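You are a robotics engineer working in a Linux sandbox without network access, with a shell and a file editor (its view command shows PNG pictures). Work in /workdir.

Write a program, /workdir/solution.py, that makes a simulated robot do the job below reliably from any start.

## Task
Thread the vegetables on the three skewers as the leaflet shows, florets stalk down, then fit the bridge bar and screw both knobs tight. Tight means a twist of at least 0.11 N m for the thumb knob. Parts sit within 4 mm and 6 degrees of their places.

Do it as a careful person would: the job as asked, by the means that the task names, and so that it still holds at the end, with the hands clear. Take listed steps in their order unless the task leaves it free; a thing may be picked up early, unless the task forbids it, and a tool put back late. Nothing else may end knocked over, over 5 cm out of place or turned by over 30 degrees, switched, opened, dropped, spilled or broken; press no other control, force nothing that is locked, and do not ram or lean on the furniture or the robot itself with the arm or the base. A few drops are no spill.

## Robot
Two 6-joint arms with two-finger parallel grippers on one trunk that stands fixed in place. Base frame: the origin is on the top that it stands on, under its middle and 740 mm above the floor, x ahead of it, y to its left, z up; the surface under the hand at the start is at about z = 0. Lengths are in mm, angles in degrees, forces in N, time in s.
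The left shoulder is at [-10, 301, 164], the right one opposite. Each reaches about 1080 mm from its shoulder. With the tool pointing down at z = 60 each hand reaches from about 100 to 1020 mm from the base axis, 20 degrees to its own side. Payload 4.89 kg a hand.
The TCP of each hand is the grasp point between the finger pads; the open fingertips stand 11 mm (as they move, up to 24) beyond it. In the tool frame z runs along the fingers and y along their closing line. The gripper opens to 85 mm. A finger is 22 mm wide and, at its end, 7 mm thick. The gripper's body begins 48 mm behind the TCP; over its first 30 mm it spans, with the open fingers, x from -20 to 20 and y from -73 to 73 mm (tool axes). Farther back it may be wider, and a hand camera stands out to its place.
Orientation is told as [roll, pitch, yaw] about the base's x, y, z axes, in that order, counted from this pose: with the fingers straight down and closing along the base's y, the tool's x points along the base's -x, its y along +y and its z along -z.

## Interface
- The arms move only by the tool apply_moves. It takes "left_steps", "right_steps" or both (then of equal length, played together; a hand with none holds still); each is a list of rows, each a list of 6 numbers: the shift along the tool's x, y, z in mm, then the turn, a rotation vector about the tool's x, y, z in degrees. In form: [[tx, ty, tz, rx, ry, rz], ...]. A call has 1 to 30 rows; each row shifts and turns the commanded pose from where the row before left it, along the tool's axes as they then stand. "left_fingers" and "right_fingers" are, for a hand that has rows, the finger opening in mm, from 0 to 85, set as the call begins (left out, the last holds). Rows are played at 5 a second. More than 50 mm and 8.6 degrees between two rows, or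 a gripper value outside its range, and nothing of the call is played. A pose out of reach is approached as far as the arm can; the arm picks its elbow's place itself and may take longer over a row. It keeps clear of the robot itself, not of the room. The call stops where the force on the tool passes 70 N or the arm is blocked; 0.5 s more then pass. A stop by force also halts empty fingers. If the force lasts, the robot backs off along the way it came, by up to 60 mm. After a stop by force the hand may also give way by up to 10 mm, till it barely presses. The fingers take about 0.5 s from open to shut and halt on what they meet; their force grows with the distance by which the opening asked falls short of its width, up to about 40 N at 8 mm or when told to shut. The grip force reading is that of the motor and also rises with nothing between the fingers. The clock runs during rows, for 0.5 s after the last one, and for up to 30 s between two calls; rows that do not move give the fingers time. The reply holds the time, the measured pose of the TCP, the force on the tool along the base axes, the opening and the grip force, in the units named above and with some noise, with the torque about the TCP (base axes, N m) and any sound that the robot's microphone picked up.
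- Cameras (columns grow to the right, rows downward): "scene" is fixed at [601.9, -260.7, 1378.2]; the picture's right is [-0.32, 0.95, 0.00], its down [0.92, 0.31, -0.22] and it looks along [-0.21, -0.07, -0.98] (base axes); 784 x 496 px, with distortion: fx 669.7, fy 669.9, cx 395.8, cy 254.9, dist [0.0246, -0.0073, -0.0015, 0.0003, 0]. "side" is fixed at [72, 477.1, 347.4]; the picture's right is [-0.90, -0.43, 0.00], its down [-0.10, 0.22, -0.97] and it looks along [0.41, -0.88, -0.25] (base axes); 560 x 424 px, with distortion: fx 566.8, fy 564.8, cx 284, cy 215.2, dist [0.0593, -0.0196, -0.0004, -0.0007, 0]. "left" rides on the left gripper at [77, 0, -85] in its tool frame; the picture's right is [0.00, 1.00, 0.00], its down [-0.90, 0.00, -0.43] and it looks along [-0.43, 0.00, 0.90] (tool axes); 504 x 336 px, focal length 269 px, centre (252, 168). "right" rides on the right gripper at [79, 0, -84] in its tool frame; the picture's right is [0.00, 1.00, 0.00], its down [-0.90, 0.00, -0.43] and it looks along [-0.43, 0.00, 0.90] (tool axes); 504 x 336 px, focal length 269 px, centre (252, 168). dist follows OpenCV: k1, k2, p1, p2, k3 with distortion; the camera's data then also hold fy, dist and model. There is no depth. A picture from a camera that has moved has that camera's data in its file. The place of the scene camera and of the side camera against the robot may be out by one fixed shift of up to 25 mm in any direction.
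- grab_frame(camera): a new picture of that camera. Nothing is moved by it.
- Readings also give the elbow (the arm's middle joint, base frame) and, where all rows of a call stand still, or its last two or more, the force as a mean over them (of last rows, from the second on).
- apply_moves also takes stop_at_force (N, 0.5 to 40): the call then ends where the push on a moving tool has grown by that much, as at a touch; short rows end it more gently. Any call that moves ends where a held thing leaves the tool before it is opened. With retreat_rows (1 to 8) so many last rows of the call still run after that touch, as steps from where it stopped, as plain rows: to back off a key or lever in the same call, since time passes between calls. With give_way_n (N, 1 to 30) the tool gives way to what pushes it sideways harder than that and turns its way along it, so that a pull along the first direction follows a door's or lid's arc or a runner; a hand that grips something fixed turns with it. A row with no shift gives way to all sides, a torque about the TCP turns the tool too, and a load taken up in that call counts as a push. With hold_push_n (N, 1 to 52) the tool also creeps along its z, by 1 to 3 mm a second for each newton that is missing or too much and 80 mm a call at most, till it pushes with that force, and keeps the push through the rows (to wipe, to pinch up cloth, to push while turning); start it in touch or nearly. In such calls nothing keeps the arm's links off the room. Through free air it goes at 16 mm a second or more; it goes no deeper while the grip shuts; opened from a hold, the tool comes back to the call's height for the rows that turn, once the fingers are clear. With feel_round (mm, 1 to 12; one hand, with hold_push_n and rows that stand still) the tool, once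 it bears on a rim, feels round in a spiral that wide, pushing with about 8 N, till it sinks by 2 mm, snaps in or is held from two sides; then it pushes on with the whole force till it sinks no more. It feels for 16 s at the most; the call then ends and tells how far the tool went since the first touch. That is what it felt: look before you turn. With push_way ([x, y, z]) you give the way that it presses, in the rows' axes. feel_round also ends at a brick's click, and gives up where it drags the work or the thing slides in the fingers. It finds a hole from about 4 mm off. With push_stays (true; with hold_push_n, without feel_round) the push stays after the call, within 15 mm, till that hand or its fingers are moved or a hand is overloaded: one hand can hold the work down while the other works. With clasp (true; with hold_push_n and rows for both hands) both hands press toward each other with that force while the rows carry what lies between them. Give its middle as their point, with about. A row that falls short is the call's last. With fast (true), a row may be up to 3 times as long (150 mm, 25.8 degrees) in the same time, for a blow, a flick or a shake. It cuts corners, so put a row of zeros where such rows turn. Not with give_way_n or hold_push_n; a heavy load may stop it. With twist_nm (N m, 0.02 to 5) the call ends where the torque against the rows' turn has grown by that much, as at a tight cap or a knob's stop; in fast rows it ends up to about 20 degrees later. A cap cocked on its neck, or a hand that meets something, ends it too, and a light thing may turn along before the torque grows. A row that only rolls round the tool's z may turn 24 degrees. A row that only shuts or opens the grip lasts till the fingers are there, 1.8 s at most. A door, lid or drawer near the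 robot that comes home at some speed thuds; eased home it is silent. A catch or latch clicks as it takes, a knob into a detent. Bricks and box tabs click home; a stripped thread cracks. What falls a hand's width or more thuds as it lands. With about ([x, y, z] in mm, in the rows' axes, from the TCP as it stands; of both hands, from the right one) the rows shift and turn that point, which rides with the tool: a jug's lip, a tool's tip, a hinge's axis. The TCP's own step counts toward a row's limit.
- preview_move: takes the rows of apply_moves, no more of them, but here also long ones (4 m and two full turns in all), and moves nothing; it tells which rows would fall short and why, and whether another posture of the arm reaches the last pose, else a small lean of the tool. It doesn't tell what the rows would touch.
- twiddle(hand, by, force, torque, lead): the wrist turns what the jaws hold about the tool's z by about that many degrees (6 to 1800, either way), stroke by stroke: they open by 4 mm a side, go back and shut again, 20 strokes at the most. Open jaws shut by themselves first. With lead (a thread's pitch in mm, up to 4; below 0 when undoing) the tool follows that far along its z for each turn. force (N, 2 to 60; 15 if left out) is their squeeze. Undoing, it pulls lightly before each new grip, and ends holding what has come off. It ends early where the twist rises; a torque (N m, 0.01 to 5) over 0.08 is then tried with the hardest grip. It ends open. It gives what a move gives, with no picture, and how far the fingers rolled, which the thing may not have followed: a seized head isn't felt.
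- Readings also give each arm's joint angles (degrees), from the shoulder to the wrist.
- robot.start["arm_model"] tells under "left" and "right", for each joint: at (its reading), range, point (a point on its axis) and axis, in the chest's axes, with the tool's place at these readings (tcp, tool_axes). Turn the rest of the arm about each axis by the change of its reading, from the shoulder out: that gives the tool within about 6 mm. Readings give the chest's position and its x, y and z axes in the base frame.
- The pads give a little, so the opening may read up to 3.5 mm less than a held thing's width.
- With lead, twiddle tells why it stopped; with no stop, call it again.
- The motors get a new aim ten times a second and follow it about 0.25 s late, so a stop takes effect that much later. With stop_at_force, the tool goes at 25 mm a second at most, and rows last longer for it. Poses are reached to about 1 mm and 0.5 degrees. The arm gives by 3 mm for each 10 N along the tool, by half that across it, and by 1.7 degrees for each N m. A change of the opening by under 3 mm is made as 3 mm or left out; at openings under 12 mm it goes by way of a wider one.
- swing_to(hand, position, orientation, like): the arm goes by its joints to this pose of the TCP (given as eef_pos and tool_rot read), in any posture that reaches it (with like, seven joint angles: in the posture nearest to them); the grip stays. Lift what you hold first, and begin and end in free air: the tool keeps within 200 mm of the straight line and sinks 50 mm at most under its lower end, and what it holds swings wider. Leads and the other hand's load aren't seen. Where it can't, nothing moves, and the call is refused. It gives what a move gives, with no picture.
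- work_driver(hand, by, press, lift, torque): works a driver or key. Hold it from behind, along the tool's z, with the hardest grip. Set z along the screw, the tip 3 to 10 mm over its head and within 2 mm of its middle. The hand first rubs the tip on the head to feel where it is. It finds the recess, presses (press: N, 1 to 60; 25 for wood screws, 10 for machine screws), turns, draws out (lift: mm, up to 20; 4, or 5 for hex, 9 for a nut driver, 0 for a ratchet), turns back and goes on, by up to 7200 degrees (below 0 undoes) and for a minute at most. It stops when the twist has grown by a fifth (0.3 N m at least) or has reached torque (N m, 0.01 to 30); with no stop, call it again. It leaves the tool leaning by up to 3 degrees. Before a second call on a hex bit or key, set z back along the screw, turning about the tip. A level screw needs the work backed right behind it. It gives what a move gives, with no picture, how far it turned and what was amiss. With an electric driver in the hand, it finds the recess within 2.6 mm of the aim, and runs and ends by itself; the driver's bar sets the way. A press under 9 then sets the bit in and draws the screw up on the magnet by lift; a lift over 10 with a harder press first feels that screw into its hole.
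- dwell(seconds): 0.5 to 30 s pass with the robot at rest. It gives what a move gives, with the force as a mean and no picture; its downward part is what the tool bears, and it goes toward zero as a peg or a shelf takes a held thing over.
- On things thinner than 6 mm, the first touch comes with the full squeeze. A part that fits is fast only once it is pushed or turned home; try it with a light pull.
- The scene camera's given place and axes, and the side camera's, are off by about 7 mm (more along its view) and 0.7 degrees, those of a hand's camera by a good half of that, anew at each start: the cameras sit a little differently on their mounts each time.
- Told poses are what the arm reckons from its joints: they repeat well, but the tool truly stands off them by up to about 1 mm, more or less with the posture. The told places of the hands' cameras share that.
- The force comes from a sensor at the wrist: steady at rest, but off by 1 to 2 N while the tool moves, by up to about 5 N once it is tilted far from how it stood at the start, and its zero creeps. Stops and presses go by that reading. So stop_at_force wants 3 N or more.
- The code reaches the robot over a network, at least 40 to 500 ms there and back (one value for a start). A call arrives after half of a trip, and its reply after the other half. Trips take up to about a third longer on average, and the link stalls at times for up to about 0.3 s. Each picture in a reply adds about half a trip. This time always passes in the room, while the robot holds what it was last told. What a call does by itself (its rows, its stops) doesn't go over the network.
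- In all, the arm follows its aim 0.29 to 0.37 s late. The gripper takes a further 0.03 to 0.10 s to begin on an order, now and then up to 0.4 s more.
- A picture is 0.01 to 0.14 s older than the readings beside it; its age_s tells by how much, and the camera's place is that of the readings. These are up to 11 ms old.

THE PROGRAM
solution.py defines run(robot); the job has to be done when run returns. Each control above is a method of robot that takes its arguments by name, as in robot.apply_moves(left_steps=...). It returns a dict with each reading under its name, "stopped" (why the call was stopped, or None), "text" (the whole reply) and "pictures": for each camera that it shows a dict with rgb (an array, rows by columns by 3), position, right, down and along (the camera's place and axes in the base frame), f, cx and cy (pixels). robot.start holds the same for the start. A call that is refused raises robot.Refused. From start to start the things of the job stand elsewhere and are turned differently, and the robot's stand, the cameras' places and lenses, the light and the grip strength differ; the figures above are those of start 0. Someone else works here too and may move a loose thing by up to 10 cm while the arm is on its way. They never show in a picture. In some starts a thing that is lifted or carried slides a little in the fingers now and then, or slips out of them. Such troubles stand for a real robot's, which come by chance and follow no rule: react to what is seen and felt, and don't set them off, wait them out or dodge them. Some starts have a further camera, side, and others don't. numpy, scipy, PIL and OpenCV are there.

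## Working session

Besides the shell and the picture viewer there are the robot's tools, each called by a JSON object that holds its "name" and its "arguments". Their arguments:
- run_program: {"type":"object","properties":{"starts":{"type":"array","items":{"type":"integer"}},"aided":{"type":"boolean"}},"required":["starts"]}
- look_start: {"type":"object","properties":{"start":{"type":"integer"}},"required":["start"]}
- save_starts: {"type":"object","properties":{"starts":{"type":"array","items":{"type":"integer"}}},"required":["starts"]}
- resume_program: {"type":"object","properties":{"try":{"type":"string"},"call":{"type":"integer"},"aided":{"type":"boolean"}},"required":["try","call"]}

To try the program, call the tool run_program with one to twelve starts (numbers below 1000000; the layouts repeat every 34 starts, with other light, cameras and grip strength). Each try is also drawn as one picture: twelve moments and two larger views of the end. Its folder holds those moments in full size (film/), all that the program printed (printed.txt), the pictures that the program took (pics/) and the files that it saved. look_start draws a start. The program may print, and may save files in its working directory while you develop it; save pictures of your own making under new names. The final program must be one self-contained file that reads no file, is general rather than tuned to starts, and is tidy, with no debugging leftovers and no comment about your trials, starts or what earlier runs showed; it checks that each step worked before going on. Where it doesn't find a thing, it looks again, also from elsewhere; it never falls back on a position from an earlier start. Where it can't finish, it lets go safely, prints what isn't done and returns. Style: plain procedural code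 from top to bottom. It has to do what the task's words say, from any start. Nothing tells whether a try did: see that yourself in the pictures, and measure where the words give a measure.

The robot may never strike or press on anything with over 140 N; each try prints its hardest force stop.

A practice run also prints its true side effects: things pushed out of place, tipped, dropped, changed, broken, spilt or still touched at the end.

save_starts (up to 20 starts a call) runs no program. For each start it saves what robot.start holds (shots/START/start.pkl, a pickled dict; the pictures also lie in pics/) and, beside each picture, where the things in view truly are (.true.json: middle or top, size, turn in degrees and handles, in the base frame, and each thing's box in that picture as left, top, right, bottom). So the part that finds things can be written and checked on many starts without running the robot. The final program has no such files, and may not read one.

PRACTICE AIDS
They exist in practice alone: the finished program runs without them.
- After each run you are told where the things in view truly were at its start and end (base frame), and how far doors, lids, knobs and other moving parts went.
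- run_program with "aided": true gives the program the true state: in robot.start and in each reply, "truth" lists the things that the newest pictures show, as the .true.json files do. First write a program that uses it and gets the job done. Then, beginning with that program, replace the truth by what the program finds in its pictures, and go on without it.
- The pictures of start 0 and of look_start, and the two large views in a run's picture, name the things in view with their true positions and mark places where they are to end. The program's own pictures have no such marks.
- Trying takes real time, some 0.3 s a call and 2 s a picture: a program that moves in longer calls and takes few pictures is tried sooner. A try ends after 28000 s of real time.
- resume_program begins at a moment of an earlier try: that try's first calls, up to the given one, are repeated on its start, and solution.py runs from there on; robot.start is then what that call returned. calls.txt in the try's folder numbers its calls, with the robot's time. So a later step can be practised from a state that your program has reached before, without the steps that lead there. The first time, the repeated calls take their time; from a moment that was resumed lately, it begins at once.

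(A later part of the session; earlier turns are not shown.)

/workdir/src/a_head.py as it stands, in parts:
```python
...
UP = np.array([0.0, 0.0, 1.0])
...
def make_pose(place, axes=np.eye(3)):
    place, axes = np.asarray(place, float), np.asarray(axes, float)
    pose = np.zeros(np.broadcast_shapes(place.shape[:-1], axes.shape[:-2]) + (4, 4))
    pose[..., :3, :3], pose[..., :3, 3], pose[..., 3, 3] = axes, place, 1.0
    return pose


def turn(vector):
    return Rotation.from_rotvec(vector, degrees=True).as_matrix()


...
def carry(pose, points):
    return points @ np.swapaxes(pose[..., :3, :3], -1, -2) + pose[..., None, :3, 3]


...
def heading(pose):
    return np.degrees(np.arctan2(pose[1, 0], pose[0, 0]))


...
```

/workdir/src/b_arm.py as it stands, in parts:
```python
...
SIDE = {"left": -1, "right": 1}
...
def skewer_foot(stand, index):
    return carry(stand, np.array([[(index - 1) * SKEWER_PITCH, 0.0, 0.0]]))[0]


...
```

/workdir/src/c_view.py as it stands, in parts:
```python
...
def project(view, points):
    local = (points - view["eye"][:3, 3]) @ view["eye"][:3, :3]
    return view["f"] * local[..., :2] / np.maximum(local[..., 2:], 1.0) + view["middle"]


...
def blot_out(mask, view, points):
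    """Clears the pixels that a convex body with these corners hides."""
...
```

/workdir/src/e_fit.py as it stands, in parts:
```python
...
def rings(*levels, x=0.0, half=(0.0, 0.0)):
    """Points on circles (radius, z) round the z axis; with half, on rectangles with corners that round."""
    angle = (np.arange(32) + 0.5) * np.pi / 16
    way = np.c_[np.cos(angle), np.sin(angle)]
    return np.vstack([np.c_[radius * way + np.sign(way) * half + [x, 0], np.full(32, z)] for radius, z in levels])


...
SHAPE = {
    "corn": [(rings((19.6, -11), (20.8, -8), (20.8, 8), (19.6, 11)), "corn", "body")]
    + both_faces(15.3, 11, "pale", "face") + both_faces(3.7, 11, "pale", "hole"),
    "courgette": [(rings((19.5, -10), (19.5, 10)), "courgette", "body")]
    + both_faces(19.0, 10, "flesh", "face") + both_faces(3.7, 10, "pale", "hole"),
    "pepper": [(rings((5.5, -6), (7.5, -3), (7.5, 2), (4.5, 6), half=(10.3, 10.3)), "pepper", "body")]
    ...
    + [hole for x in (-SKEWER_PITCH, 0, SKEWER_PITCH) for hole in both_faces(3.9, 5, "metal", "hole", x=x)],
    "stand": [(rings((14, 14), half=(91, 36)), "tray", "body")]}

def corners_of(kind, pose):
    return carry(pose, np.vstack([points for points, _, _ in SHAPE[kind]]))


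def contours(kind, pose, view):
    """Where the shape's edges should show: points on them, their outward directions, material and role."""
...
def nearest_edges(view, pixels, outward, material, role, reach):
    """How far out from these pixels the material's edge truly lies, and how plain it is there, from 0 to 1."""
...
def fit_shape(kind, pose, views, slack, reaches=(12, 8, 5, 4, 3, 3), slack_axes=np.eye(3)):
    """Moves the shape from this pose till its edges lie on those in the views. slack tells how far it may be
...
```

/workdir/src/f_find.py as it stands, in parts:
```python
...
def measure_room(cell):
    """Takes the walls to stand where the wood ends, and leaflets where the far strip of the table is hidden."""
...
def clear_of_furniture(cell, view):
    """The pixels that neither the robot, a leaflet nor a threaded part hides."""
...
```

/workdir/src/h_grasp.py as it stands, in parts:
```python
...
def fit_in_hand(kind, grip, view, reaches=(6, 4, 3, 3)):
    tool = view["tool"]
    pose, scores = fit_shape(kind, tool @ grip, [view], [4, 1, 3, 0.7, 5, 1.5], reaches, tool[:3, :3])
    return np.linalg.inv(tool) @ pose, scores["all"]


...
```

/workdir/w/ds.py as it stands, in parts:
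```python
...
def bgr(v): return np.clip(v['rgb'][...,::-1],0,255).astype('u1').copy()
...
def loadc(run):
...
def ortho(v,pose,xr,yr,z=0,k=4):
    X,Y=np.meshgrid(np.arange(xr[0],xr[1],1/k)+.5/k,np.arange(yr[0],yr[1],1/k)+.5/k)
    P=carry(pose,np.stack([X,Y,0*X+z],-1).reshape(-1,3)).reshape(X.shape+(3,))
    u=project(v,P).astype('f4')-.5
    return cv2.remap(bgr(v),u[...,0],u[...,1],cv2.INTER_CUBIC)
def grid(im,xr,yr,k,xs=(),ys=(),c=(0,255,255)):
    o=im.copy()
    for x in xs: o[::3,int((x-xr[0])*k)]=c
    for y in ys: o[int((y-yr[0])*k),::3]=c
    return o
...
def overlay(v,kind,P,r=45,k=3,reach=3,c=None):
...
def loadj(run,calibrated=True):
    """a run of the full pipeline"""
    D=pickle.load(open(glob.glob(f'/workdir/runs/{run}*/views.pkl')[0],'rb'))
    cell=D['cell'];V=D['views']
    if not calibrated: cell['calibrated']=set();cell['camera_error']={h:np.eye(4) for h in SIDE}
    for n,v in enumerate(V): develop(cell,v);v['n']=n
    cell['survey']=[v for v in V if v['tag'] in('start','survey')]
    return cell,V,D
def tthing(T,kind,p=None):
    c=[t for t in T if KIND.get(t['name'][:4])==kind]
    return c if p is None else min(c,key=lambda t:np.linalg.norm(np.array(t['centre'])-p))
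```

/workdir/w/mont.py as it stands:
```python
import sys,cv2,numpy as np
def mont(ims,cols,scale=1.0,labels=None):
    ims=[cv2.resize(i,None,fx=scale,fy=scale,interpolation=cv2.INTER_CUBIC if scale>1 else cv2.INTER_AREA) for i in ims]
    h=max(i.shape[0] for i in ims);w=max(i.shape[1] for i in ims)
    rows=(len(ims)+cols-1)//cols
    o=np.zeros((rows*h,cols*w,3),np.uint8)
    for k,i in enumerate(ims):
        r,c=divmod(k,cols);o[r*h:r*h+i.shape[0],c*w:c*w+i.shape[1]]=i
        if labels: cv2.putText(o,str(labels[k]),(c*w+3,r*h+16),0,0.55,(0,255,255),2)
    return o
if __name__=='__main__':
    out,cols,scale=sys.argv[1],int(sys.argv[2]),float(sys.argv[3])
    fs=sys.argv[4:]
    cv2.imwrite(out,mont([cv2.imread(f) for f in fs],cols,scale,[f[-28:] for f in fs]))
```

```bash
cd /workdir; grep -v '^$' runs/014_start12/printed.txt | cut -c1-190 | head -130; ls runs/014_start12 runs/014_start12/film; ls runs/014_start12/pics | wc -l
```

```text
  55    measure_stand [ 367.8 -139.    -0. ] tilt 0.0 yaw -90.5 err [-0.2  1.   0. ] true tilt 0 yaw -90.0 v15
  55   learn_camera left True [ 2.9 -6.2  6.7] [-0.09, -0.75, 0.4]
  55  survey True wall -537.0 leaflets [[528.0, -351.0, 72.0], [575.0, 366.0, 522.0]] parts {'corn': 3, 'courgette': 4, 'pepper': 4, 'floret': 3, 'knob': 8, 'bar': 8}
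  55  === corn on 0
  67     measure_part corn [399.4  48.4  19. ] tilt 0.0 yaw 10.1 score 0.86 v[16, 17] err [-0.6  0.4 -0. ] true tilt 0 yaw -64.0
  88   take left FAILED [399.6  48.4  19. ] tilt 0.0 yaw -0.2 w 57.2 0.1N F [0.1, -0.5, -0.4]
  97    measure_stand [ 366.8 -139.    -0. ] tilt 0.0 yaw -90.5 err [-1.2  1.   0. ] true tilt 0 yaw -90.0 v20
  97   look_round [([128.0, -21.0], 0.6, 0), ([203.0, -51.0], 0.54, 0), ([458.0, 111.0], 0.66, 0)]
 107     measure_part corn [202.5 -54.7  11. ] tilt 0.0 yaw -5.2 score 0.88 v[21, 22] err [-0.5  1.3 -0. ] true tilt 0 yaw -121.0
 118    note_hold [ 1.1 -0.  13.3] askew -0.2 score 0.68 seen [ 1.3  0.  12.7] askew -1.4 v24
 120   take left ok w 41.6 15.4N F [0.1, -0.1, -0.4]
 126    check_hold same err [-1.3  1.1 -0.9] true tilt 1 yaw 13.0
 126    measure_stand [ 367.4 -138.5    0. ] tilt 0.0 yaw -89.5 err [-0.6  1.5  0. ] true tilt 0 yaw -90.0 v25
 133   enter True spin 0 (-0.0,-0.6)9.7
 137    down to [366.2 -72.1  67.9] w 41.6 15.6N F [-0.1, -0.4, -0.4] 
 142   height_on_skewer 29.0 (seat 27.0) v26 err [-0.1  1.5  0. ] true tilt 0 yaw 20.0
 142  === courgette on 1
 152     measure_part courgette [261.7  51.2  18. ] tilt 0.0 yaw 1.8 score 0.78 v[27, 28] err [-0.3  1.2  0. ] true tilt 0 yaw 11.0
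 163    note_hold [ 1.3  0.1 14.8] askew 0.1 score 0.83 seen [ 0.6  0.1 15.5] askew -1.6 v30
 165   take left ok w 37.6 14.0N F [-0.3, 0.1, -0.7]
 170    check_hold same err [-0.4  1.1  0. ] true tilt 0 yaw -102.0
 170    measure_stand [ 366.9 -140.3    0. ] tilt 0.0 yaw -89.7 err [-1.1 -0.3  0. ] true tilt 0 yaw -90.0 v31
 179   enter True spin 0 (-0.0,0.5)8.1
 183    down to [ 367.5 -141.    65.2] w 37.2 12.7N F [0.0, -0.4, -0.2] 
 188   height_on_skewer 24.9 (seat 26.0) v32 err [-1.1 -0.3  0. ] true tilt 0 yaw -91.0
 188  === pepper on 2
 197     measure_part pepper [ 232.2 -130.9    6. ] tilt 0.0 yaw 13.0 score 0.77 v[33, 34] err [-0.8  1.1  0. ] true tilt 0 yaw 102.0
 208    note_hold [ 0.7  0.  20. ] askew -0.2 score 0.68 seen [-3.3 -0.1 22.4] askew 7.1 v36
 211   take left ok w 34.8 9.5N F [-0.7, -0.2, -0.2]
 215    check_hold same err [-0.8  1.7 -0.2] true tilt 0 yaw 180.0
 215    measure_stand [ 367.4 -136.5   -0. ] tilt 0.0 yaw -90.0 err [-0.6  3.5  0. ] true tilt 0 yaw -90.0 v37
 222   enter True spin 0 (0.7,0.3)7.5
 226    down to [ 367.7 -203.8   61.9] w 34.5 10.1N F [-0.3, -0.4, 0.2] 
 231   height_on_skewer 26.8 (seat 22.0) v38 err [-0.7  3.5  0. ] true tilt 0 yaw 179.0
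 231  === pepper on 0
 239     measure_part pepper [ 371.7 -327.    14. ] tilt 0.0 yaw 67.1 score 0.81 v[39, 40] err [-0.3  1.  -0. ] true tilt 0 yaw 157.0
 250    note_hold [ 1.9 -0.1 20.3] askew -0.4 score 0.83 seen [ 0.9 -0.1 21.5] askew -5.2 v42
 253   take left ok w 34.8 8.5N F [-0.6, -0.3, -0.4]
 258    check_hold SLID [-1.  -0.3 24.8] askew -6.9 err [-1.  -0.7 -5. ] true tilt 0 yaw -90.0
 258    measure_stand [ 367.1 -140.1   -0. ] tilt 0.0 yaw -89.6 err [-0.9 -0.1  0. ] true tilt 0 yaw -90.0 v43
 266   enter True spin 0 (0.1,0.2)8.2
 271    down to [367.1 -74.2  54.7] w 34.8 8.5N F [-0.4, 0.2, -0.1] 
 276   height_on_skewer 41.3 (seat 44.0) v44 err [-1.3 -1.1  0. ] true tilt 0 yaw -89.0
 276  === floret on 1
 286     measure_part floret [ 282.4 -355.7   24. ] tilt 0.0 yaw -5.8 score 0.69 v[45, 46] err [-0.6  1.3  0. ] true tilt 0 yaw -57.0
 297    note_hold [ 1.2 -0.1 19.2] askew 0.0 score 0.48 seen [-0.2 -0.1 20.7] askew -2.2 v48
 299   take left ok w 37.2 9.9N F [-0.3, -0.2, -0.8]
 304    check_hold same err [-1.1  1.  -0.6] true tilt 0 yaw -164.0
 304    measure_stand [ 367.  -140.3    0. ] tilt 0.0 yaw -89.8 err [-1.  -0.3  0. ] true tilt 0 yaw -90.0 v49
 313   enter True spin 0 (-0.3,-0.0)8.9
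 318    down to [ 367.  -140.2   63.4] w 37.2 9.8N F [0.4, -0.4, 0.2] 
 322   height_on_skewer 52.8 (seat 52.0) v50 err [-0.   0.7  0. ] true tilt 0 yaw -160.0
 322  === courgette on 2
 331     measure_part courgette [163.4 122.5  10. ] tilt 0.0 yaw -8.4 score 0.80 v[51, 52] err [-0.6  0.5 -0. ] true tilt 0 yaw -33.0
 342    note_hold [ 0.5  0.1 15.2] askew -0.1 score 0.86 seen [-0.4 -0.  16.1] askew -2.4 v54
 344   take left ok w 37.6 11.1N F [-0.3, 0.0, -0.8]
 348    check_hold same err [-1.1  1.5 -0.5] true tilt 0 yaw -63.0
 348    measure_stand [ 367.  -136.7    0. ] tilt 0.0 yaw -89.9 err [-1.   3.3  0. ] true tilt 0 yaw -90.0 v55
 373   enter True spin 0 (0.9,0.0)6.5 (-1.2,0.5)2.0 (-0.1,1.0)2.9 (0.8,1.3)9.0
 378    down to [ 368.  -203.8   66.4] w 37.6 11.2N F [-0.2, -0.2, -0.3] 
 382   height_on_skewer 43.9 (seat 38.0) v56 err [-0.9  3.3  0. ] true tilt 0 yaw -60.0
 382  === courgette on 0
 390     measure_part courgette [381.5 228.4  10. ] tilt 0.0 yaw -8.7 score 0.80 v[57, 58] err [-0.5  0.4 -0. ] true tilt 0 yaw -124.0
 402    note_hold [ 0.8 -0.1 15.3] askew 0.1 score 0.86 seen [-0.5 -0.2 16.6] askew -1.8 v60
 404   take left ok w 38.0 11.0N F [0.0, -0.3, -0.3]
 407    check_hold same err [-1.1  1.3  0.2] true tilt 0 yaw -152.0
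 407    measure_stand [ 366.9 -140.2    0. ] tilt 0.0 yaw -89.8 err [-1.1 -0.2  0. ] true tilt 0 yaw -90.0 v61
 420   enter True spin 0 (0.0,0.5)2.6 (-1.1,-0.3)9.8
 424    down to [366.5 -73.1  65.5] w 37.6 10.8N F [-0.5, -0.6, 0.1] 
 428   height_on_skewer 60.2 (seat 60.0) v62 err [-0.3 -0.2  0. ] true tilt 0 yaw -154.0
 428  === corn on 1
 438     measure_part corn [458.8 110.8  19. ] tilt 0.0 yaw -6.4 score 0.85 v[63, 64] err [-1.2  0.8 -0. ] true tilt 0 yaw -75.0
 449    note_hold [ 0.9 -0.  14.1] askew 0.1 score 0.73 seen [ 0.5 -0.  14.4] askew -1.2 v66
 452   take left ok w 40.8 9.6N F [-0.1, -0.2, -0.5]
 456    check_hold same err [-0.7  1.2 -0.3] true tilt 0 yaw 19.0
 456    measure_stand [ 366.9 -140.3    0. ] tilt 0.0 yaw -89.8 err [-1.1 -0.3  0. ] true tilt 0 yaw -90.0 v67
 465   enter True spin 0 (-0.4,-0.2)8.8
 468    down to [ 367.  -139.7   79. ] w 40.8 9.5N F [-0.4, -0.6, -0.4] 
 473   height_on_skewer 79.9 (seat 79.0) v68 err [-0.1  0.7  0. ] true tilt 0 yaw 18.0
 473  === floret on 2
 483     measure_part floret [  82.8 -258.9   16. ] tilt 0.0 yaw 7.4 score 0.75 v[69, 70] err [-0.2  1.1  0. ] true tilt 0 yaw -124.0
 494    note_hold [ 0.6  0.2 18.8] askew -0.2 score 0.47 seen [ 0.2  0.2 18.9] askew -2.2 v72
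 496   take left ok w 37.2 8.4N F [0.1, -0.4, -0.4]
 502    check_hold same err [-0.3  0.9 -0.2] true tilt 0 yaw 20.0
 502    measure_stand [ 367.2 -136.7    0. ] tilt 0.0 yaw -90.0 err [-0.8  3.3  0. ] true tilt 0 yaw -90.0 v73
 524   enter True spin 0 (0.3,-0.1)3.4 (-1.2,-0.5)3.6 (-0.4,0.7)9.2
 526    down to [ 367.6 -202.3  120.9] w 37.2 7.3N F [-0.6, -0.3, -0.3] stopped in row 5 (left hand): the force on the tool changed 
 529   height_on_skewer 67.7 (seat 64.0) v74 err [-0.8  3.3  0. ] true tilt 0 yaw 19.0
 529  === floret on 0
 538     measure_part floret [ 546.  -451.2   16. ] tilt 0.0 yaw 6.0 score 0.71 v[75, 76] err [-1.   0.8 -0. ] true tilt 0 yaw 52.0
 550    note_hold [-4.2  0.1 19.4] askew -29.8 score 0.51 seen [-4.   0.2 18.2] askew -32.9 v78
 552   take left ok w 37.6 12.9N F [-0.3, -0.3, -0.1]
 557    check_hold same err [-0.1  0.2  0.5] true tilt 0 yaw 175.0
 557    measure_stand [ 367.1 -140.5    0. ] tilt 0.0 yaw -90.1 err [-0.9 -0.5  0. ] true tilt 0 yaw -90.0 v79
 565   enter True spin 0 (-0.3,0.0)9.4
 568    down to [367.4 -74.1  87.1] w 37.6 13.6N F [-0.1, 0.5, -1.1] 
 572   height_on_skewer 91.2 (seat 86.0) v80 err [-0.8  0.5  0. ] true tilt 0 yaw 174.0
 572  === pepper on 1
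 588     measure_part pepper [ 283.9 -463.     6.6] tilt 6.1 yaw 8.4 score 0.85 v[81, 82] err [-0.1  2.   0.6] true tilt 0 yaw -81.0
 600    note_hold [-0.6  0.1 20.1] askew -5.4 score 0.71 seen [-3.8 -0.2 22.6] askew -1.4 v84
 603   take left ok w 34.8 9.6N F [-0.2, -0.9, -0.6]
 607    check_hold SLID [ 2.8 -0.  19.2] askew -13.3 err [-0.4  4.3  1. ] true tilt 2 yaw 180.0
 607    measure_stand [ 367.  -139.9    0. ] tilt 0.0 yaw -89.6 err [-1.   0.1  0. ] true tilt 0 yaw -90.0 v85
 616   enter True spin 0 (-0.6,-0.2)8.4
 619    down to [ 366.8 -139.6   96.4] w 34.5 8.1N F [-0.2, 1.0, 2.9] 
 623   height_on_skewer 96.9 (seat 96.0) v86 err [-0.   0.1  0. ] true tilt 0 yaw 173.0
 623  === corn on 2
 631     measure_part corn [124.  -21.9  11. ] tilt 0.0 yaw -2.9 score 0.75 v[87, 88] err [-0.   1.1  0. ] true tilt 0 yaw -92.0
 646    note_hold [ 2.3 -0.7 18. ] askew 30.0 score 0.54 seen [ 2.7 -0.8 17.8] askew 33.0 v90
 649   take left ok w 42.8 19.2N F [0.1, -1.1, -0.4]
 653    check_hold SLID [ 3.  -0.2 17.9] askew 27.8 err [-0.6 -0.6 -0.5] true tilt 0 yaw 22.0
 653    measure_stand [ 367.1 -137.3    0. ] tilt 0.0 yaw -90.1 err [-0.9  2.7  0. ] true tilt 0 yaw -90.0 v91
 700   enter False spin 15 (0.7,0.4)2.2 (-1.6,-0.2)1.2 (-0.9,0.4)1.2 (1.0,1.3)2.7 (1.9,0.6)3.6 (1.3,-0.9)2.4 (0.5,0.1)2.1
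 704    check_hold same err [-1.  -0.6 -0.9] true tilt 2 yaw 6.0
 704    measure_stand [ 366.7 -137.6    0. ] tilt 0.0 yaw -89.8 err [-1.3  2.4  0. ] true tilt 0 yaw -90.0 v92
 735   enter True spin 0 (0.4,0.5)1.8 (-0.8,-0.2)1.2 (-0.5,0.9)1.1 (1.5,1.4)2.3 (2.4,-0.5)8.7
 737    down to [ 366.7 -205.9  111.6] w 42.8 18.4N F [-0.4, -1.6, 0.4] stopped in row 6 (left hand): the force on the tool changed 
 741   height_on_skewer 91.3 (seat 91.0) v93 err [-1.1  2.4  0. ] true tilt 0 yaw 9.0
 741  === bar on 1
 750     measure_part bar [ 467.3 -169.6    5. ] tilt 0.0 yaw -100.7 score 0.99 v[94, 95] err [-0.7  1.4 -0. ] true tilt 0 yaw 79.0
 763    note_hold [-0.7  0.  22.2] askew -0.0 score 0.97 seen [-0.7 -0.  22.3] askew 0.2 v97
 765   take left ok w 22.0 33.7N F [-0.8, -0.5, -1.3]
 768    check_hold same err [-0.6  0.5 -0.4] true tilt 0 yaw 90.0
 768    measure_stand [ 367.  -140.1    0. ] tilt 0.0 yaw -89.8 err [-1.  -0.1  0. ] true tilt 0 yaw -90.0 v98
 777   enter True spin 0 (0.1,0.8)9.3
 779    down to [ 367.5 -140.4  107.4] w 22.0 33.3N F [-0.6, 0.4, -0.6] 
 782   height_on_skewer 107.8 (seat 107.0) v99 err [-1.   0.9  0. ] true tilt 0 yaw 90.0
 782  === knob on 0
 792     measure_part knob [264.  -69.5   8.5] tilt 0.0 yaw 0.6 score 0.94 v[100, 101] err [-1.   1.5 -0.5] true tilt 0 yaw 96.0
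 803    note_hold [ 1.   0.2 18.1] askew 0.1 score 0.71 seen [ 1.6  0.2 17.5] askew 0.7 v103
runs/014_start12:
calls.txt
film
film.png
pics
printed.txt
solution.py
views.pkl

runs/014_start12/film:
00_0s.png
01_39s.png
02_92s.png
03_134s.png
04_197s.png
05_276s.png
06_433s.png
07_601s.png
08_741s.png
09_881s.png
10_1089s.png
11_1270s.png
226
```

View /workdir/runs/014_start12/film.png

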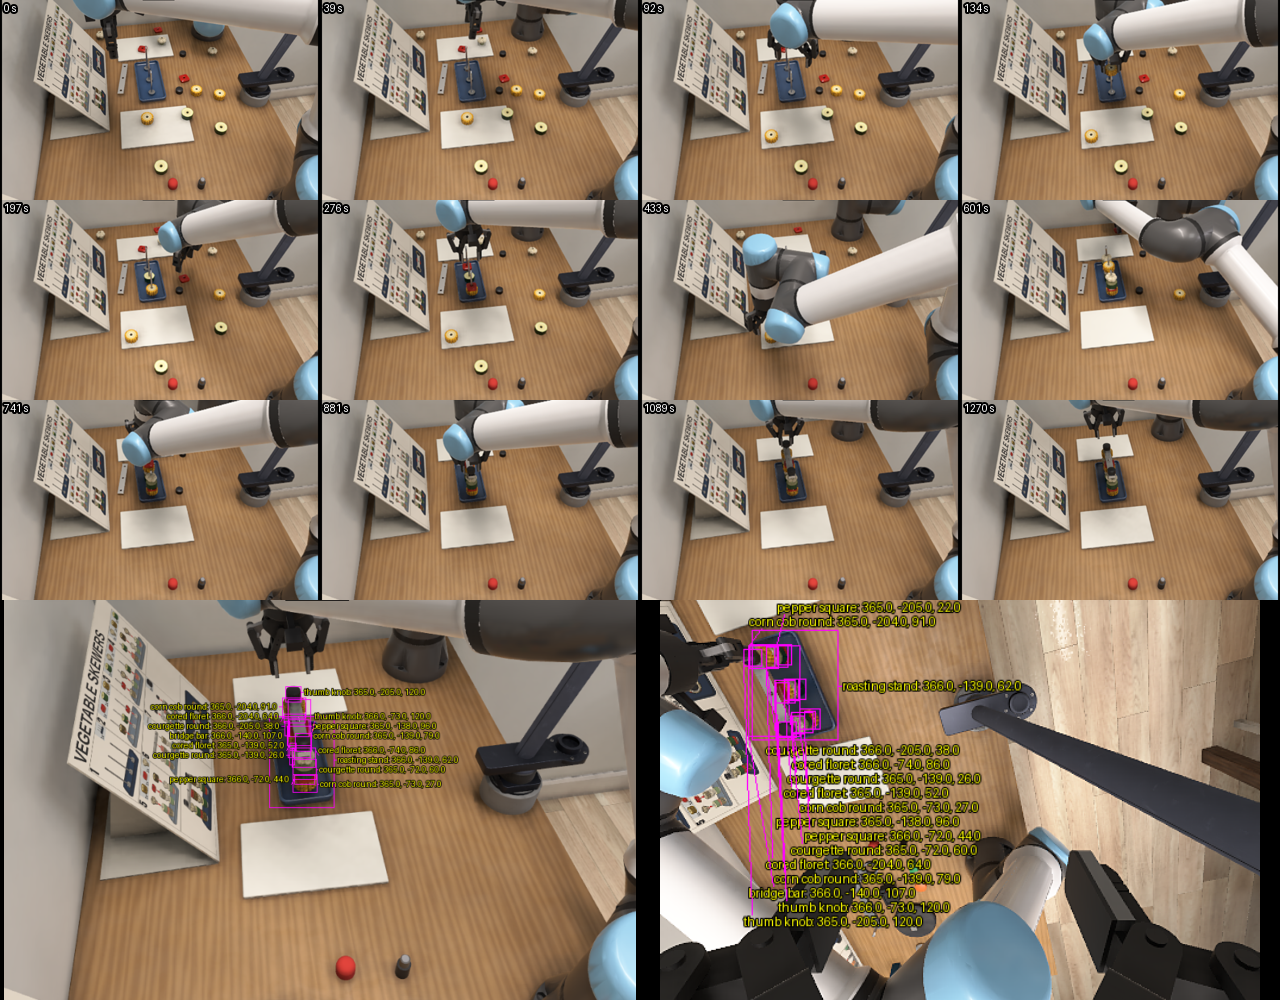

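```bash
cd /workdir && ls -l --time-style=full-iso runs/014_start12/pics/*.png | awk '{print $7,$9}' | sed -n '1p;20p;40p;60p;80p;100p;104p;108p;112p;113p' ; tail -75 runs/014_start12/calls.txt | cut -c1-200 | head -8; grep -n twiddle runs/014_start12/calls.txt | cut -c1-250; grep -c . runs/014_start12/calls.txt; nproc
```

```text
00:00:00.000000000 runs/014_start12/pics/000_left.png
00:00:00.000000000 runs/014_start12/pics/060_left.png
00:00:00.000000000 runs/014_start12/pics/161_left.png
00:00:00.000000000 runs/014_start12/pics/267_left.png
00:00:00.000000000 runs/014_start12/pics/364_left.png
00:00:00.000000000 runs/014_start12/pics/495_left.png
00:00:00.000000000 runs/014_start12/pics/514_left.png
00:00:00.000000000 runs/014_start12/pics/549_left.png
00:00:00.000000000 runs/014_start12/pics/563_left.png
00:00:00.000000000 runs/014_start12/pics/595_left.png
488 982.1 s twiddle
489 994.3 s twiddle
490 996.1 s apply_moves
491 998.2 s apply_moves
492 999.5 s preview_move
493 1002.2 s apply_moves
494 1002.5 s grab_frame
495 1002.9 s preview_move
486:486 881.1 s twiddle
487:487 931.6 s twiddle
488:488 982.1 s twiddle
489:489 994.3 s twiddle
558:558 1155.3 s twiddle
559:559 1207.0 s twiddle
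560:560 1265.8 s twiddle
562
2
```

```bash
cd /workdir && cat > w/t1.py <<'EOF'
from ds import *
cell,V,D=loadj('014_start12')
ims=[]
for n in (25,31,37,55,91,98,104,109):
    v=V[n];im=bgr(v)
    st=tthing(v['all'],'stand')[0];P=make_pose(st['centre'][:2]+[0],turn([0,0,st['yaw']]))
    c=dict(cell,stacks=v['stacks'],stand=v['stand'],bar_on=v['job'][0]=='knob')
    w=dict(v,free=v['free'].copy());h=v['hold'];blot_out(w['free'],w,corners_of(h['kind'],v['tool']@h['grip']));w['free']=clear_of_furniture(c,w)
    im=cv2.resize(im,None,fx=1.25,fy=1.25,interpolation=cv2.INTER_CUBIC)
    for pts,out,mat,role in contours('stand',P,w):
        for p in project(v,pts): cv2.circle(im,tuple((p*1.25).astype(int).tolist()),1,(0,255,255),-1)
    for i in range(3):
        p=project(v,skewer_foot(P,i)+124*UP);cv2.circle(im,tuple((p*1.25).astype(int).tolist()),2,(0,0,255),-1)
    ims.append(im)
cv2.imwrite('a.png',mont(ims[:6],2))
EOF
cd w && python t1.py
```

```text
(no output)
```

View /workdir/w/a.png

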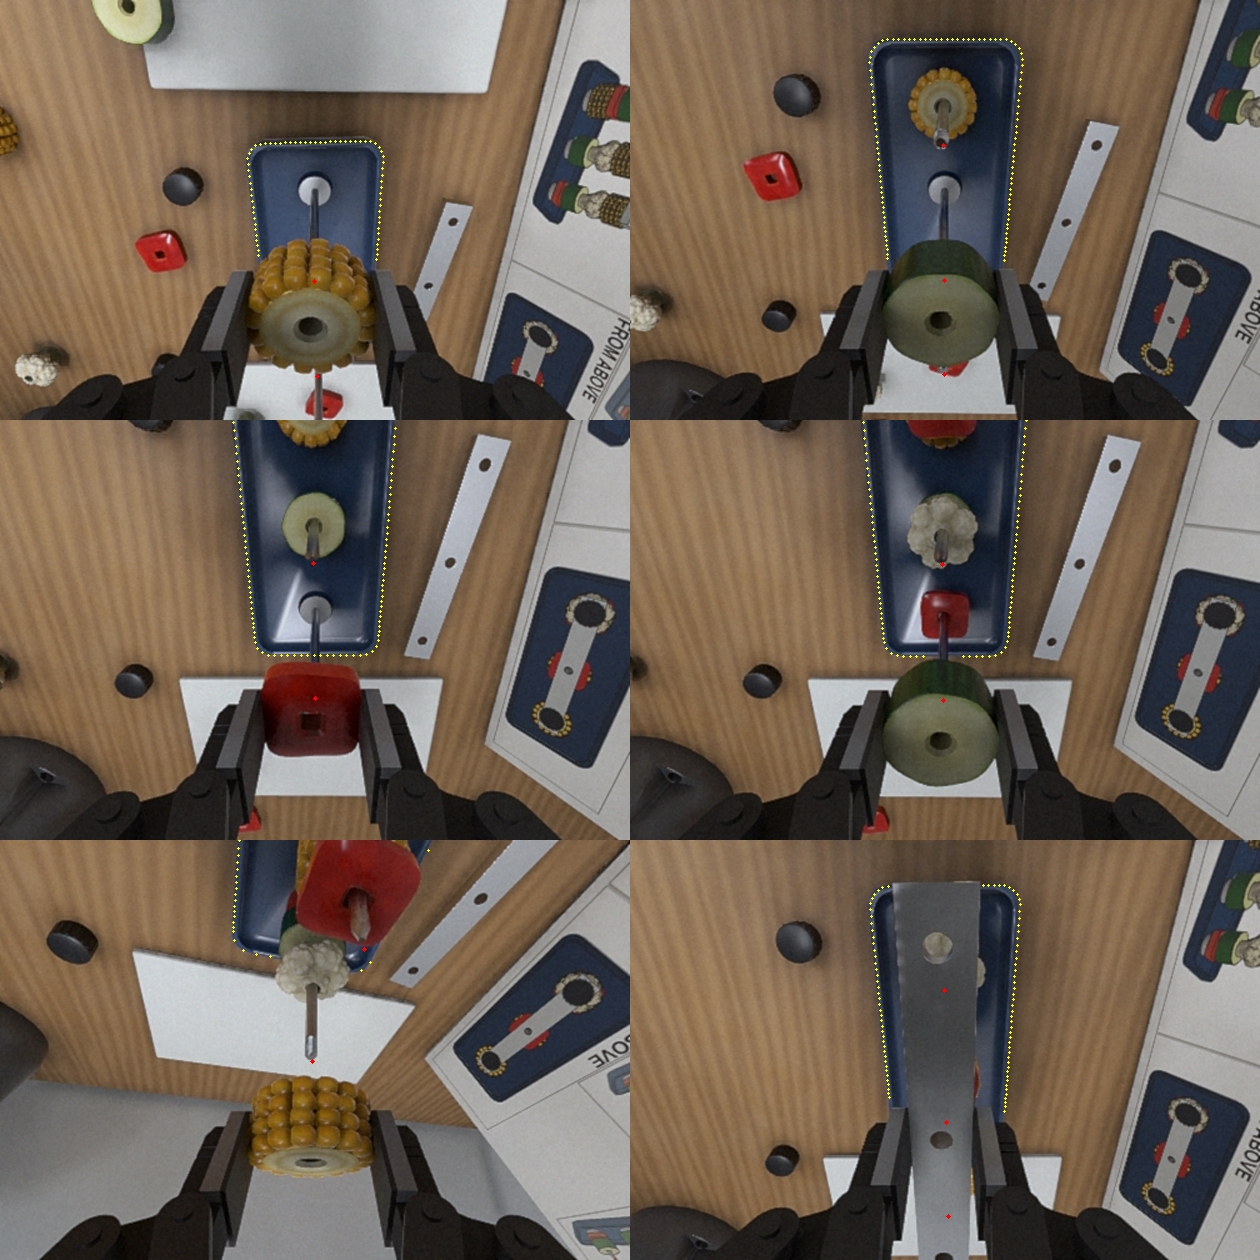

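```bash
cd /workdir && cat > w/t1.py <<'EOF'
from ds import *
cell,V,D=loadj('014_start12')
W=[]
for n in list(range(2,16))+[20,25,31,37,43,49,55,61,67,73,79,85,26,32,38,44,50,56]:
    v=V[n];c=dict(cell,stacks=v['stacks'],stand=v['stand'],bar_on=False)
    w=dict(v,free=v['free'].copy());h=v['hold']
    if h: blot_out(w['free'],w,corners_of(h['kind'],v['tool']@h['grip']))
    w['free']=clear_of_furniture(c,w);W.append(w)
P0=make_pose([367.3,-138.7,0],turn([0,0,-90]))
# edge points measured once
E=[]
for w in W:
    for pts,out,mat,role in contours('stand',P0,w):
        px=project(w,pts);off,pl=nearest_edges(w,px,out,mat,role,5)
        k=pl>.7
        if k.sum()>5:E.append((w,(px+out*off[:,None])[k]))
def shape(p): return np.vstack([rings((p[0],p[1]),half=(p[2]-p[0],p[3]-p[0])),rings((p[0],p[9]),half=(p[2]-p[0]-p[7],p[3]-p[0]-p[8]))])
def res(p):
    P=make_pose([p[4],p[5],0],turn([0,0,p[6]]));S=carry(P,shape(p));r=[]
    for w,e in E:
        h=cv2.convexHull(project(w,S).astype('f4'))
        r+=[cv2.pointPolygonTest(h,q,True) for q in e.tolist()]
    return np.array(r)
for p0 in ([14,14,105,50,367.3,-138.7,-90,3,3,1],[14,11,104,50,367.3,-138.7,-90,0,0,2]):
    o=optimize.least_squares(res,p0,loss='cauchy',f_scale=.5,diff_step=None,jac=lambda p:np.stack([(res(p+d*.1)-res(p-d*.1))/.2 for d in np.eye(10)],1),max_nfev=25)
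    print(o.x,np.median(abs(res(np.array(p0,float)))),np.median(abs(o.fun)),len(o.fun))
EOF
cd w && python t1.py
```

```text
[  10.21   14.93  102.47   49.67  367.13 -138.54  -90.     -0.75    9.97   13.04] 0.945611584895819 0.6437691841863031 2911
[  11.62   13.98  103.19   49.83  367.16 -138.5   -90.      8.83    9.33   -1.37] 1.0803158518353038 0.7015104171601134 2911
```

```bash
cd /workdir && cat >> w/t1.py <<'EOF'
p=o.x
P=make_pose([367.15,-138.5,0],turn([0,0,-90]))
ims=[]
for n in (10,13,12,31,37,15):
    im=ortho(V[n],P,(-115,115),(-60,60),z=14,k=2.75)
    ims.append(grid(im,(-115,115),(-60,60),2.75,xs=(-105,105),ys=(-50,50)))
cv2.imwrite('a.png',mont(ims,2))
k=0
for w,e in E:
    print(w['n'],len(e),np.round(np.median(o.fun[k:k+len(e)]),2),np.round(np.median(abs(o.fun[k:k+len(e)])),2),end=' | ');k+=len(e)
EOF
cd w && sed -i 's/^for p0 in (\[14,14,105,50,367.3,-138.7,-90,3,3,1\],/for p0 in (/; s/0,0,2\]):/0,0,2],):/' t1.py && python t1.py
```

```text
[  11.62   13.98  103.19   49.83  367.16 -138.5   -90.      8.83    9.33   -1.37] 1.0803158518353038 0.7015104171601134 2911
2 19 0.53 0.53 | 3 16 0.14 0.3 | 4 103 0.23 0.55 | 5 72 -0.07 0.27 | 6 102 1.2 1.22 | 7 103 0.68 0.83 | 8 37 0.82 0.83 | 9 60 0.63 0.68 | 10 129 1.32 1.5 | 11 130 1.15 1.51 | 12 136 1.4 1.59 | 13 126 0.68 1.31 | 14 134 0.09 1.33 | 15 134 0.29 1.04 | 20 57 -0.03 0.46 | 25 67 -0.39 0.48 | 31 105 -0.23 0.6 | 37 92 -0.27 0.57 | 43 78 -0.03 0.32 | 49 109 0.01 0.55 | 55 89 -0.27 0.57 | 61 66 0.0 0.27 | 67 106 -0.06 0.46 | 73 85 -0.3 0.64 | 79 33 -0.04 0.48 | 85 96 -0.16 0.74 | 26 127 -0.11 0.34 | 32 114 -0.18 0.51 | 38 84 0.04 0.62 | 44 107 -0.13 0.52 | 50 112 -0.18 0.52 | 56 83 -0.35 0.68 | 
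```

View /workdir/w/a.png

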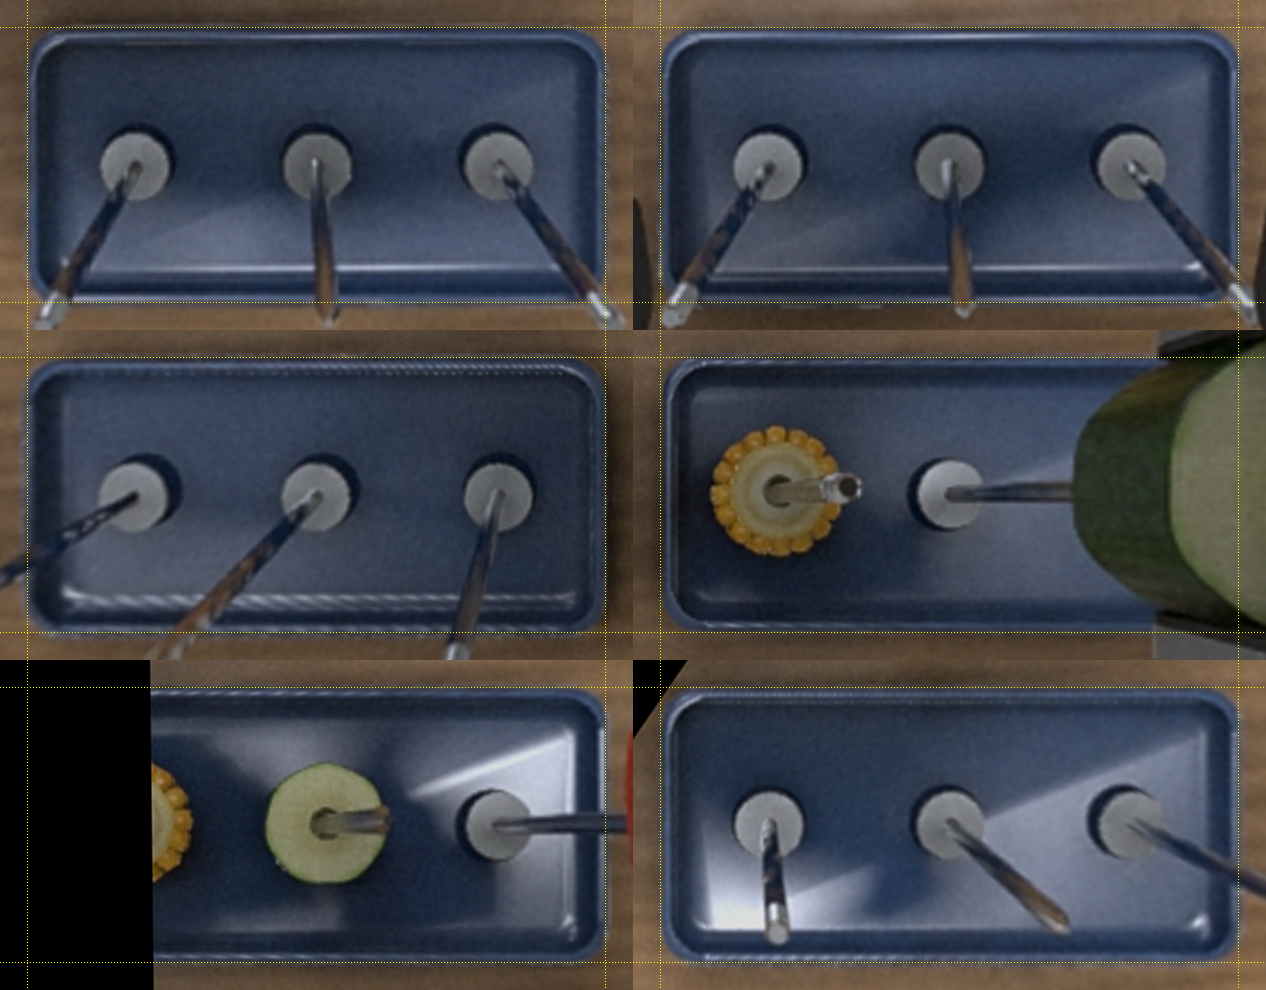

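```bash
cd /workdir && cat > w/t1.py <<'EOF'
from ds import *
cell,V,D=loadj('014_start12')
W={}
for n in list(range(10,16))+[20,25,31,37,43,49,55,61,67,73,79,85,91,92,98,104,109,110,26,32,38,44,50,56]:
    v=V[n];c=dict(cell,stacks=v['stacks'],stand=v['stand'],bar_on=bool(v['job'] and v['job'][0]=='knob'))
    w=dict(v,free=v['free'].copy());h=v['hold']
    if h: blot_out(w['free'],w,corners_of(h['kind'],v['tool']@h['grip']))
    w['free']=clear_of_furniture(c,w);W[n]=w
P0=make_pose([367.3,-138.7,0],turn([0,0,-90]))
def test(sh,show=False):
    SHAPE['stand']=[(sh,'tray','body')];R=[]
    for n,w in W.items():
        P,s=fit_shape('stand',P0,[w],[20,20,.01,.01,.01,10],(6,3,3))
        i=w['job'][1] if w['job'] else 1
        st=tthing(w['all'],'stand')[0];T=make_pose(st['centre'][:2]+[0],turn([0,0,st['yaw']]))
        R.append([*(skewer_foot(P,i)-skewer_foot(T,i))[:2],heading(P)+90,s['all']])
        if show: print(n,np.array(R[-1]),end=' | ')
    R=np.array(R);return R.mean(0),R.std(0)[:3]
for z in (8,10,12,14):
  for hx,hy,r in((105,50,12),(104,49.5,12),(103,49,12)):
    print(z,hx,hy,r,*test(rings((r,z),half=(hx-r,hy-r))))
EOF
cd w && python t1.py
```

```text
8 105 50 12 [ 0.18 -0.03  0.33  0.83] [0.64 1.2  0.49]
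8 104 49.5 12 [0.08 0.06 0.41 0.79] [0.69 1.67 0.56]
8 103 49 12 [-0.32  0.45  0.28  0.73] [0.92 2.52 0.56]
10 105 50 12 [-0.1   0.48  0.32  0.83] [0.63 1.05 0.52]
10 104 49.5 12 [0.06 0.42 0.42 0.84] [0.53 1.27 0.47]
10 103 49 12 [-0.11  0.78  0.42  0.77] [0.62 1.93 0.51]
12 105 50 12 [-0.56  0.97  0.15  0.83] [0.57 1.32 0.4 ]
12 104 49.5 12 [-0.19  0.89  0.34  0.83] [0.54 0.61 0.54]
12 103 49 12 [-0.09  0.97  0.43  0.83] [0.6  1.15 0.49]
14 105 50 12 [-0.79  1.42  0.07  0.84] [0.5  1.5  0.32]
14 104 49.5 12 [-0.59  1.45  0.18  0.83] [0.47 0.89 0.43]
14 103 49 12 [-0.3   1.47  0.32  0.84] [0.66 0.75 0.59]
```

```bash
cd /workdir && cat >> w/t1.py <<'EOF'
EOF
cat > w/t2.py <<'EOF'
from ds import *
sets=[]
for run in('006_start3','006_start6','006_start20'):
    cell,V,T=loadc(run);st=tthing(T,'stand')[0];P=make_pose(st['centre'][:2]+[0],turn([0,0,st['yaw']%180-180]))
    vs=[v for v in V if v['tag']!='start' and sum(len(p) for p,_,_,_ in contours('stand',P,v))>80 and np.linalg.norm(v['eye'][:3,3]-P[:3,3])<380]
    h=max(SIDE,key=lambda h:sum(v['hand']==h for v in vs));vs=[v for v in vs if v['hand']==h]
    sets.append((P,vs));print(run,len(vs))
for z in (10,12,14):
  for hx,hy,r in((105,50,12),(104,49.5,12),(104,49,12)):
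    SHAPE['stand']=[(rings((r,z),half=(hx-r,hy-r)),'tray','body')];o=[]
    for T,vs in sets:
        R=[]
        for v in vs:
            P,s=fit_shape('stand',T,[v],[20,20,.01,.01,.01,10],(6,3,3));R.append([*(P-T)[:2,3],heading(P)-heading(T),s['all']])
        o.append('%s %s'%(np.mean(R,0)[[0,1,3]],np.std(R,0)[:3]))
    print(z,hx,hy,*o)
EOF
cd w && python t2.py
```

```text
006_start3 6
006_start6 8
006_start20 5
10 105 50 [ 0.54 -0.44  0.83] [1.94 1.01 0.4 ] [ 0.85 -0.68  0.75] [1.77 1.18 0.31] [ 0.78 -0.85  0.74] [1.52 1.14 0.11]
10 104 49.5 [ 0.49 -0.26  0.8 ] [1.7  1.78 0.36] [ 0.57 -0.86  0.78] [1.34 1.77 0.45] [ 0.44 -0.95  0.71] [1.28 1.62 0.12]
10 104 49 [ 0.32 -0.85  0.78] [1.33 1.37 0.35] [ 0.37 -0.72  0.78] [1.05 1.64 0.53] [ 0.31 -0.92  0.67] [1.05 1.64 0.16]
12 105 50 [ 0.83 -0.36  0.83] [1.16 0.56 0.53] [ 0.8  -0.41  0.76] [1.21 0.77 0.22] [ 0.74 -0.56  0.77] [1.2  0.44 0.18]
12 104 49.5 [ 0.56 -0.15  0.83] [0.93 1.03 0.41] [ 0.44 -0.29  0.77] [0.84 1.14 0.28] [ 0.55 -0.82  0.75] [1.   0.91 0.19]
12 104 49 [ 0.46 -0.1   0.81] [0.69 1.17 0.35] [ 0.18 -0.28  0.8 ] [0.57 1.2  0.39] [ 0.47 -0.87  0.74] [0.69 0.99 0.27]
14 105 50 [ 0.97 -0.43  0.84] [0.52 0.97 0.42] [ 0.69 -0.01  0.76] [0.72 0.76 0.26] [ 0.75 -0.13  0.83] [0.89 0.1  0.29]
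14 104 49.5 [ 0.65 -0.03  0.84] [0.43 0.66 0.39] [ 0.36 -0.18  0.77] [0.55 0.94 0.23] [ 0.68 -0.45  0.81] [0.6  0.62 0.2 ]
14 104 49 [0.5  0.04 0.85] [0.47 0.67 0.36] [ 0.08 -0.18  0.81] [0.43 0.93 0.28] [ 0.38 -0.5   0.81] [0.36 0.65 0.16]
```

```bash
cd /workdir && sed -i 's/"stand": \[(rings((14, 14), half=(91, 36)), "tray", "body")\]}/"stand": [(rings((12, 14), half=(91.7, 37)), "tray", "body")]}/' src/e_fit.py && cat > w/t2.py <<'EOF'
from ds import *
for run in('006_start3','006_start6','006_start20'):
    cell,V,T=loadc(run);cell['survey']=[v for v in V if v['tag'] in('start','survey')];cell['arm_extent']=-400
    measure_room(cell);print(run,cell['side_wall'],cell['far_wall'],np.array(cell['leaflets']).tolist())
cell,V,D=loadj('014_start12')
ims=[]
for n in (36,37,42,43,84,85):
    v=V[n];h=v['hold'] or V[n+1]['hold'];P=v['tool']@h['first grip'];Q=v['tool']@fit_in_hand('pepper',h['first grip'],v)[0]
    ims+=[overlay(v,'pepper',P,r=50,k=3),overlay(v,'pepper',Q,r=50,k=3,c=P[:3,3])]
cv2.imwrite('a.png',mont(ims,4))
EOF
cd w && python t2.py
```

```text
006_start3 -540.0 752.0 [[537.0, -348.0, 72.0], [579.0, 366.0, 522.0]]
006_start6 -540.0 749.0 [[510.0, -405.0, 27.0], [522.0, 363.0, 522.0]]
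006_start20 -942.0 752.0 [[516.0, -777.0, -357.0], [579.0, -36.0, 522.0]]
```

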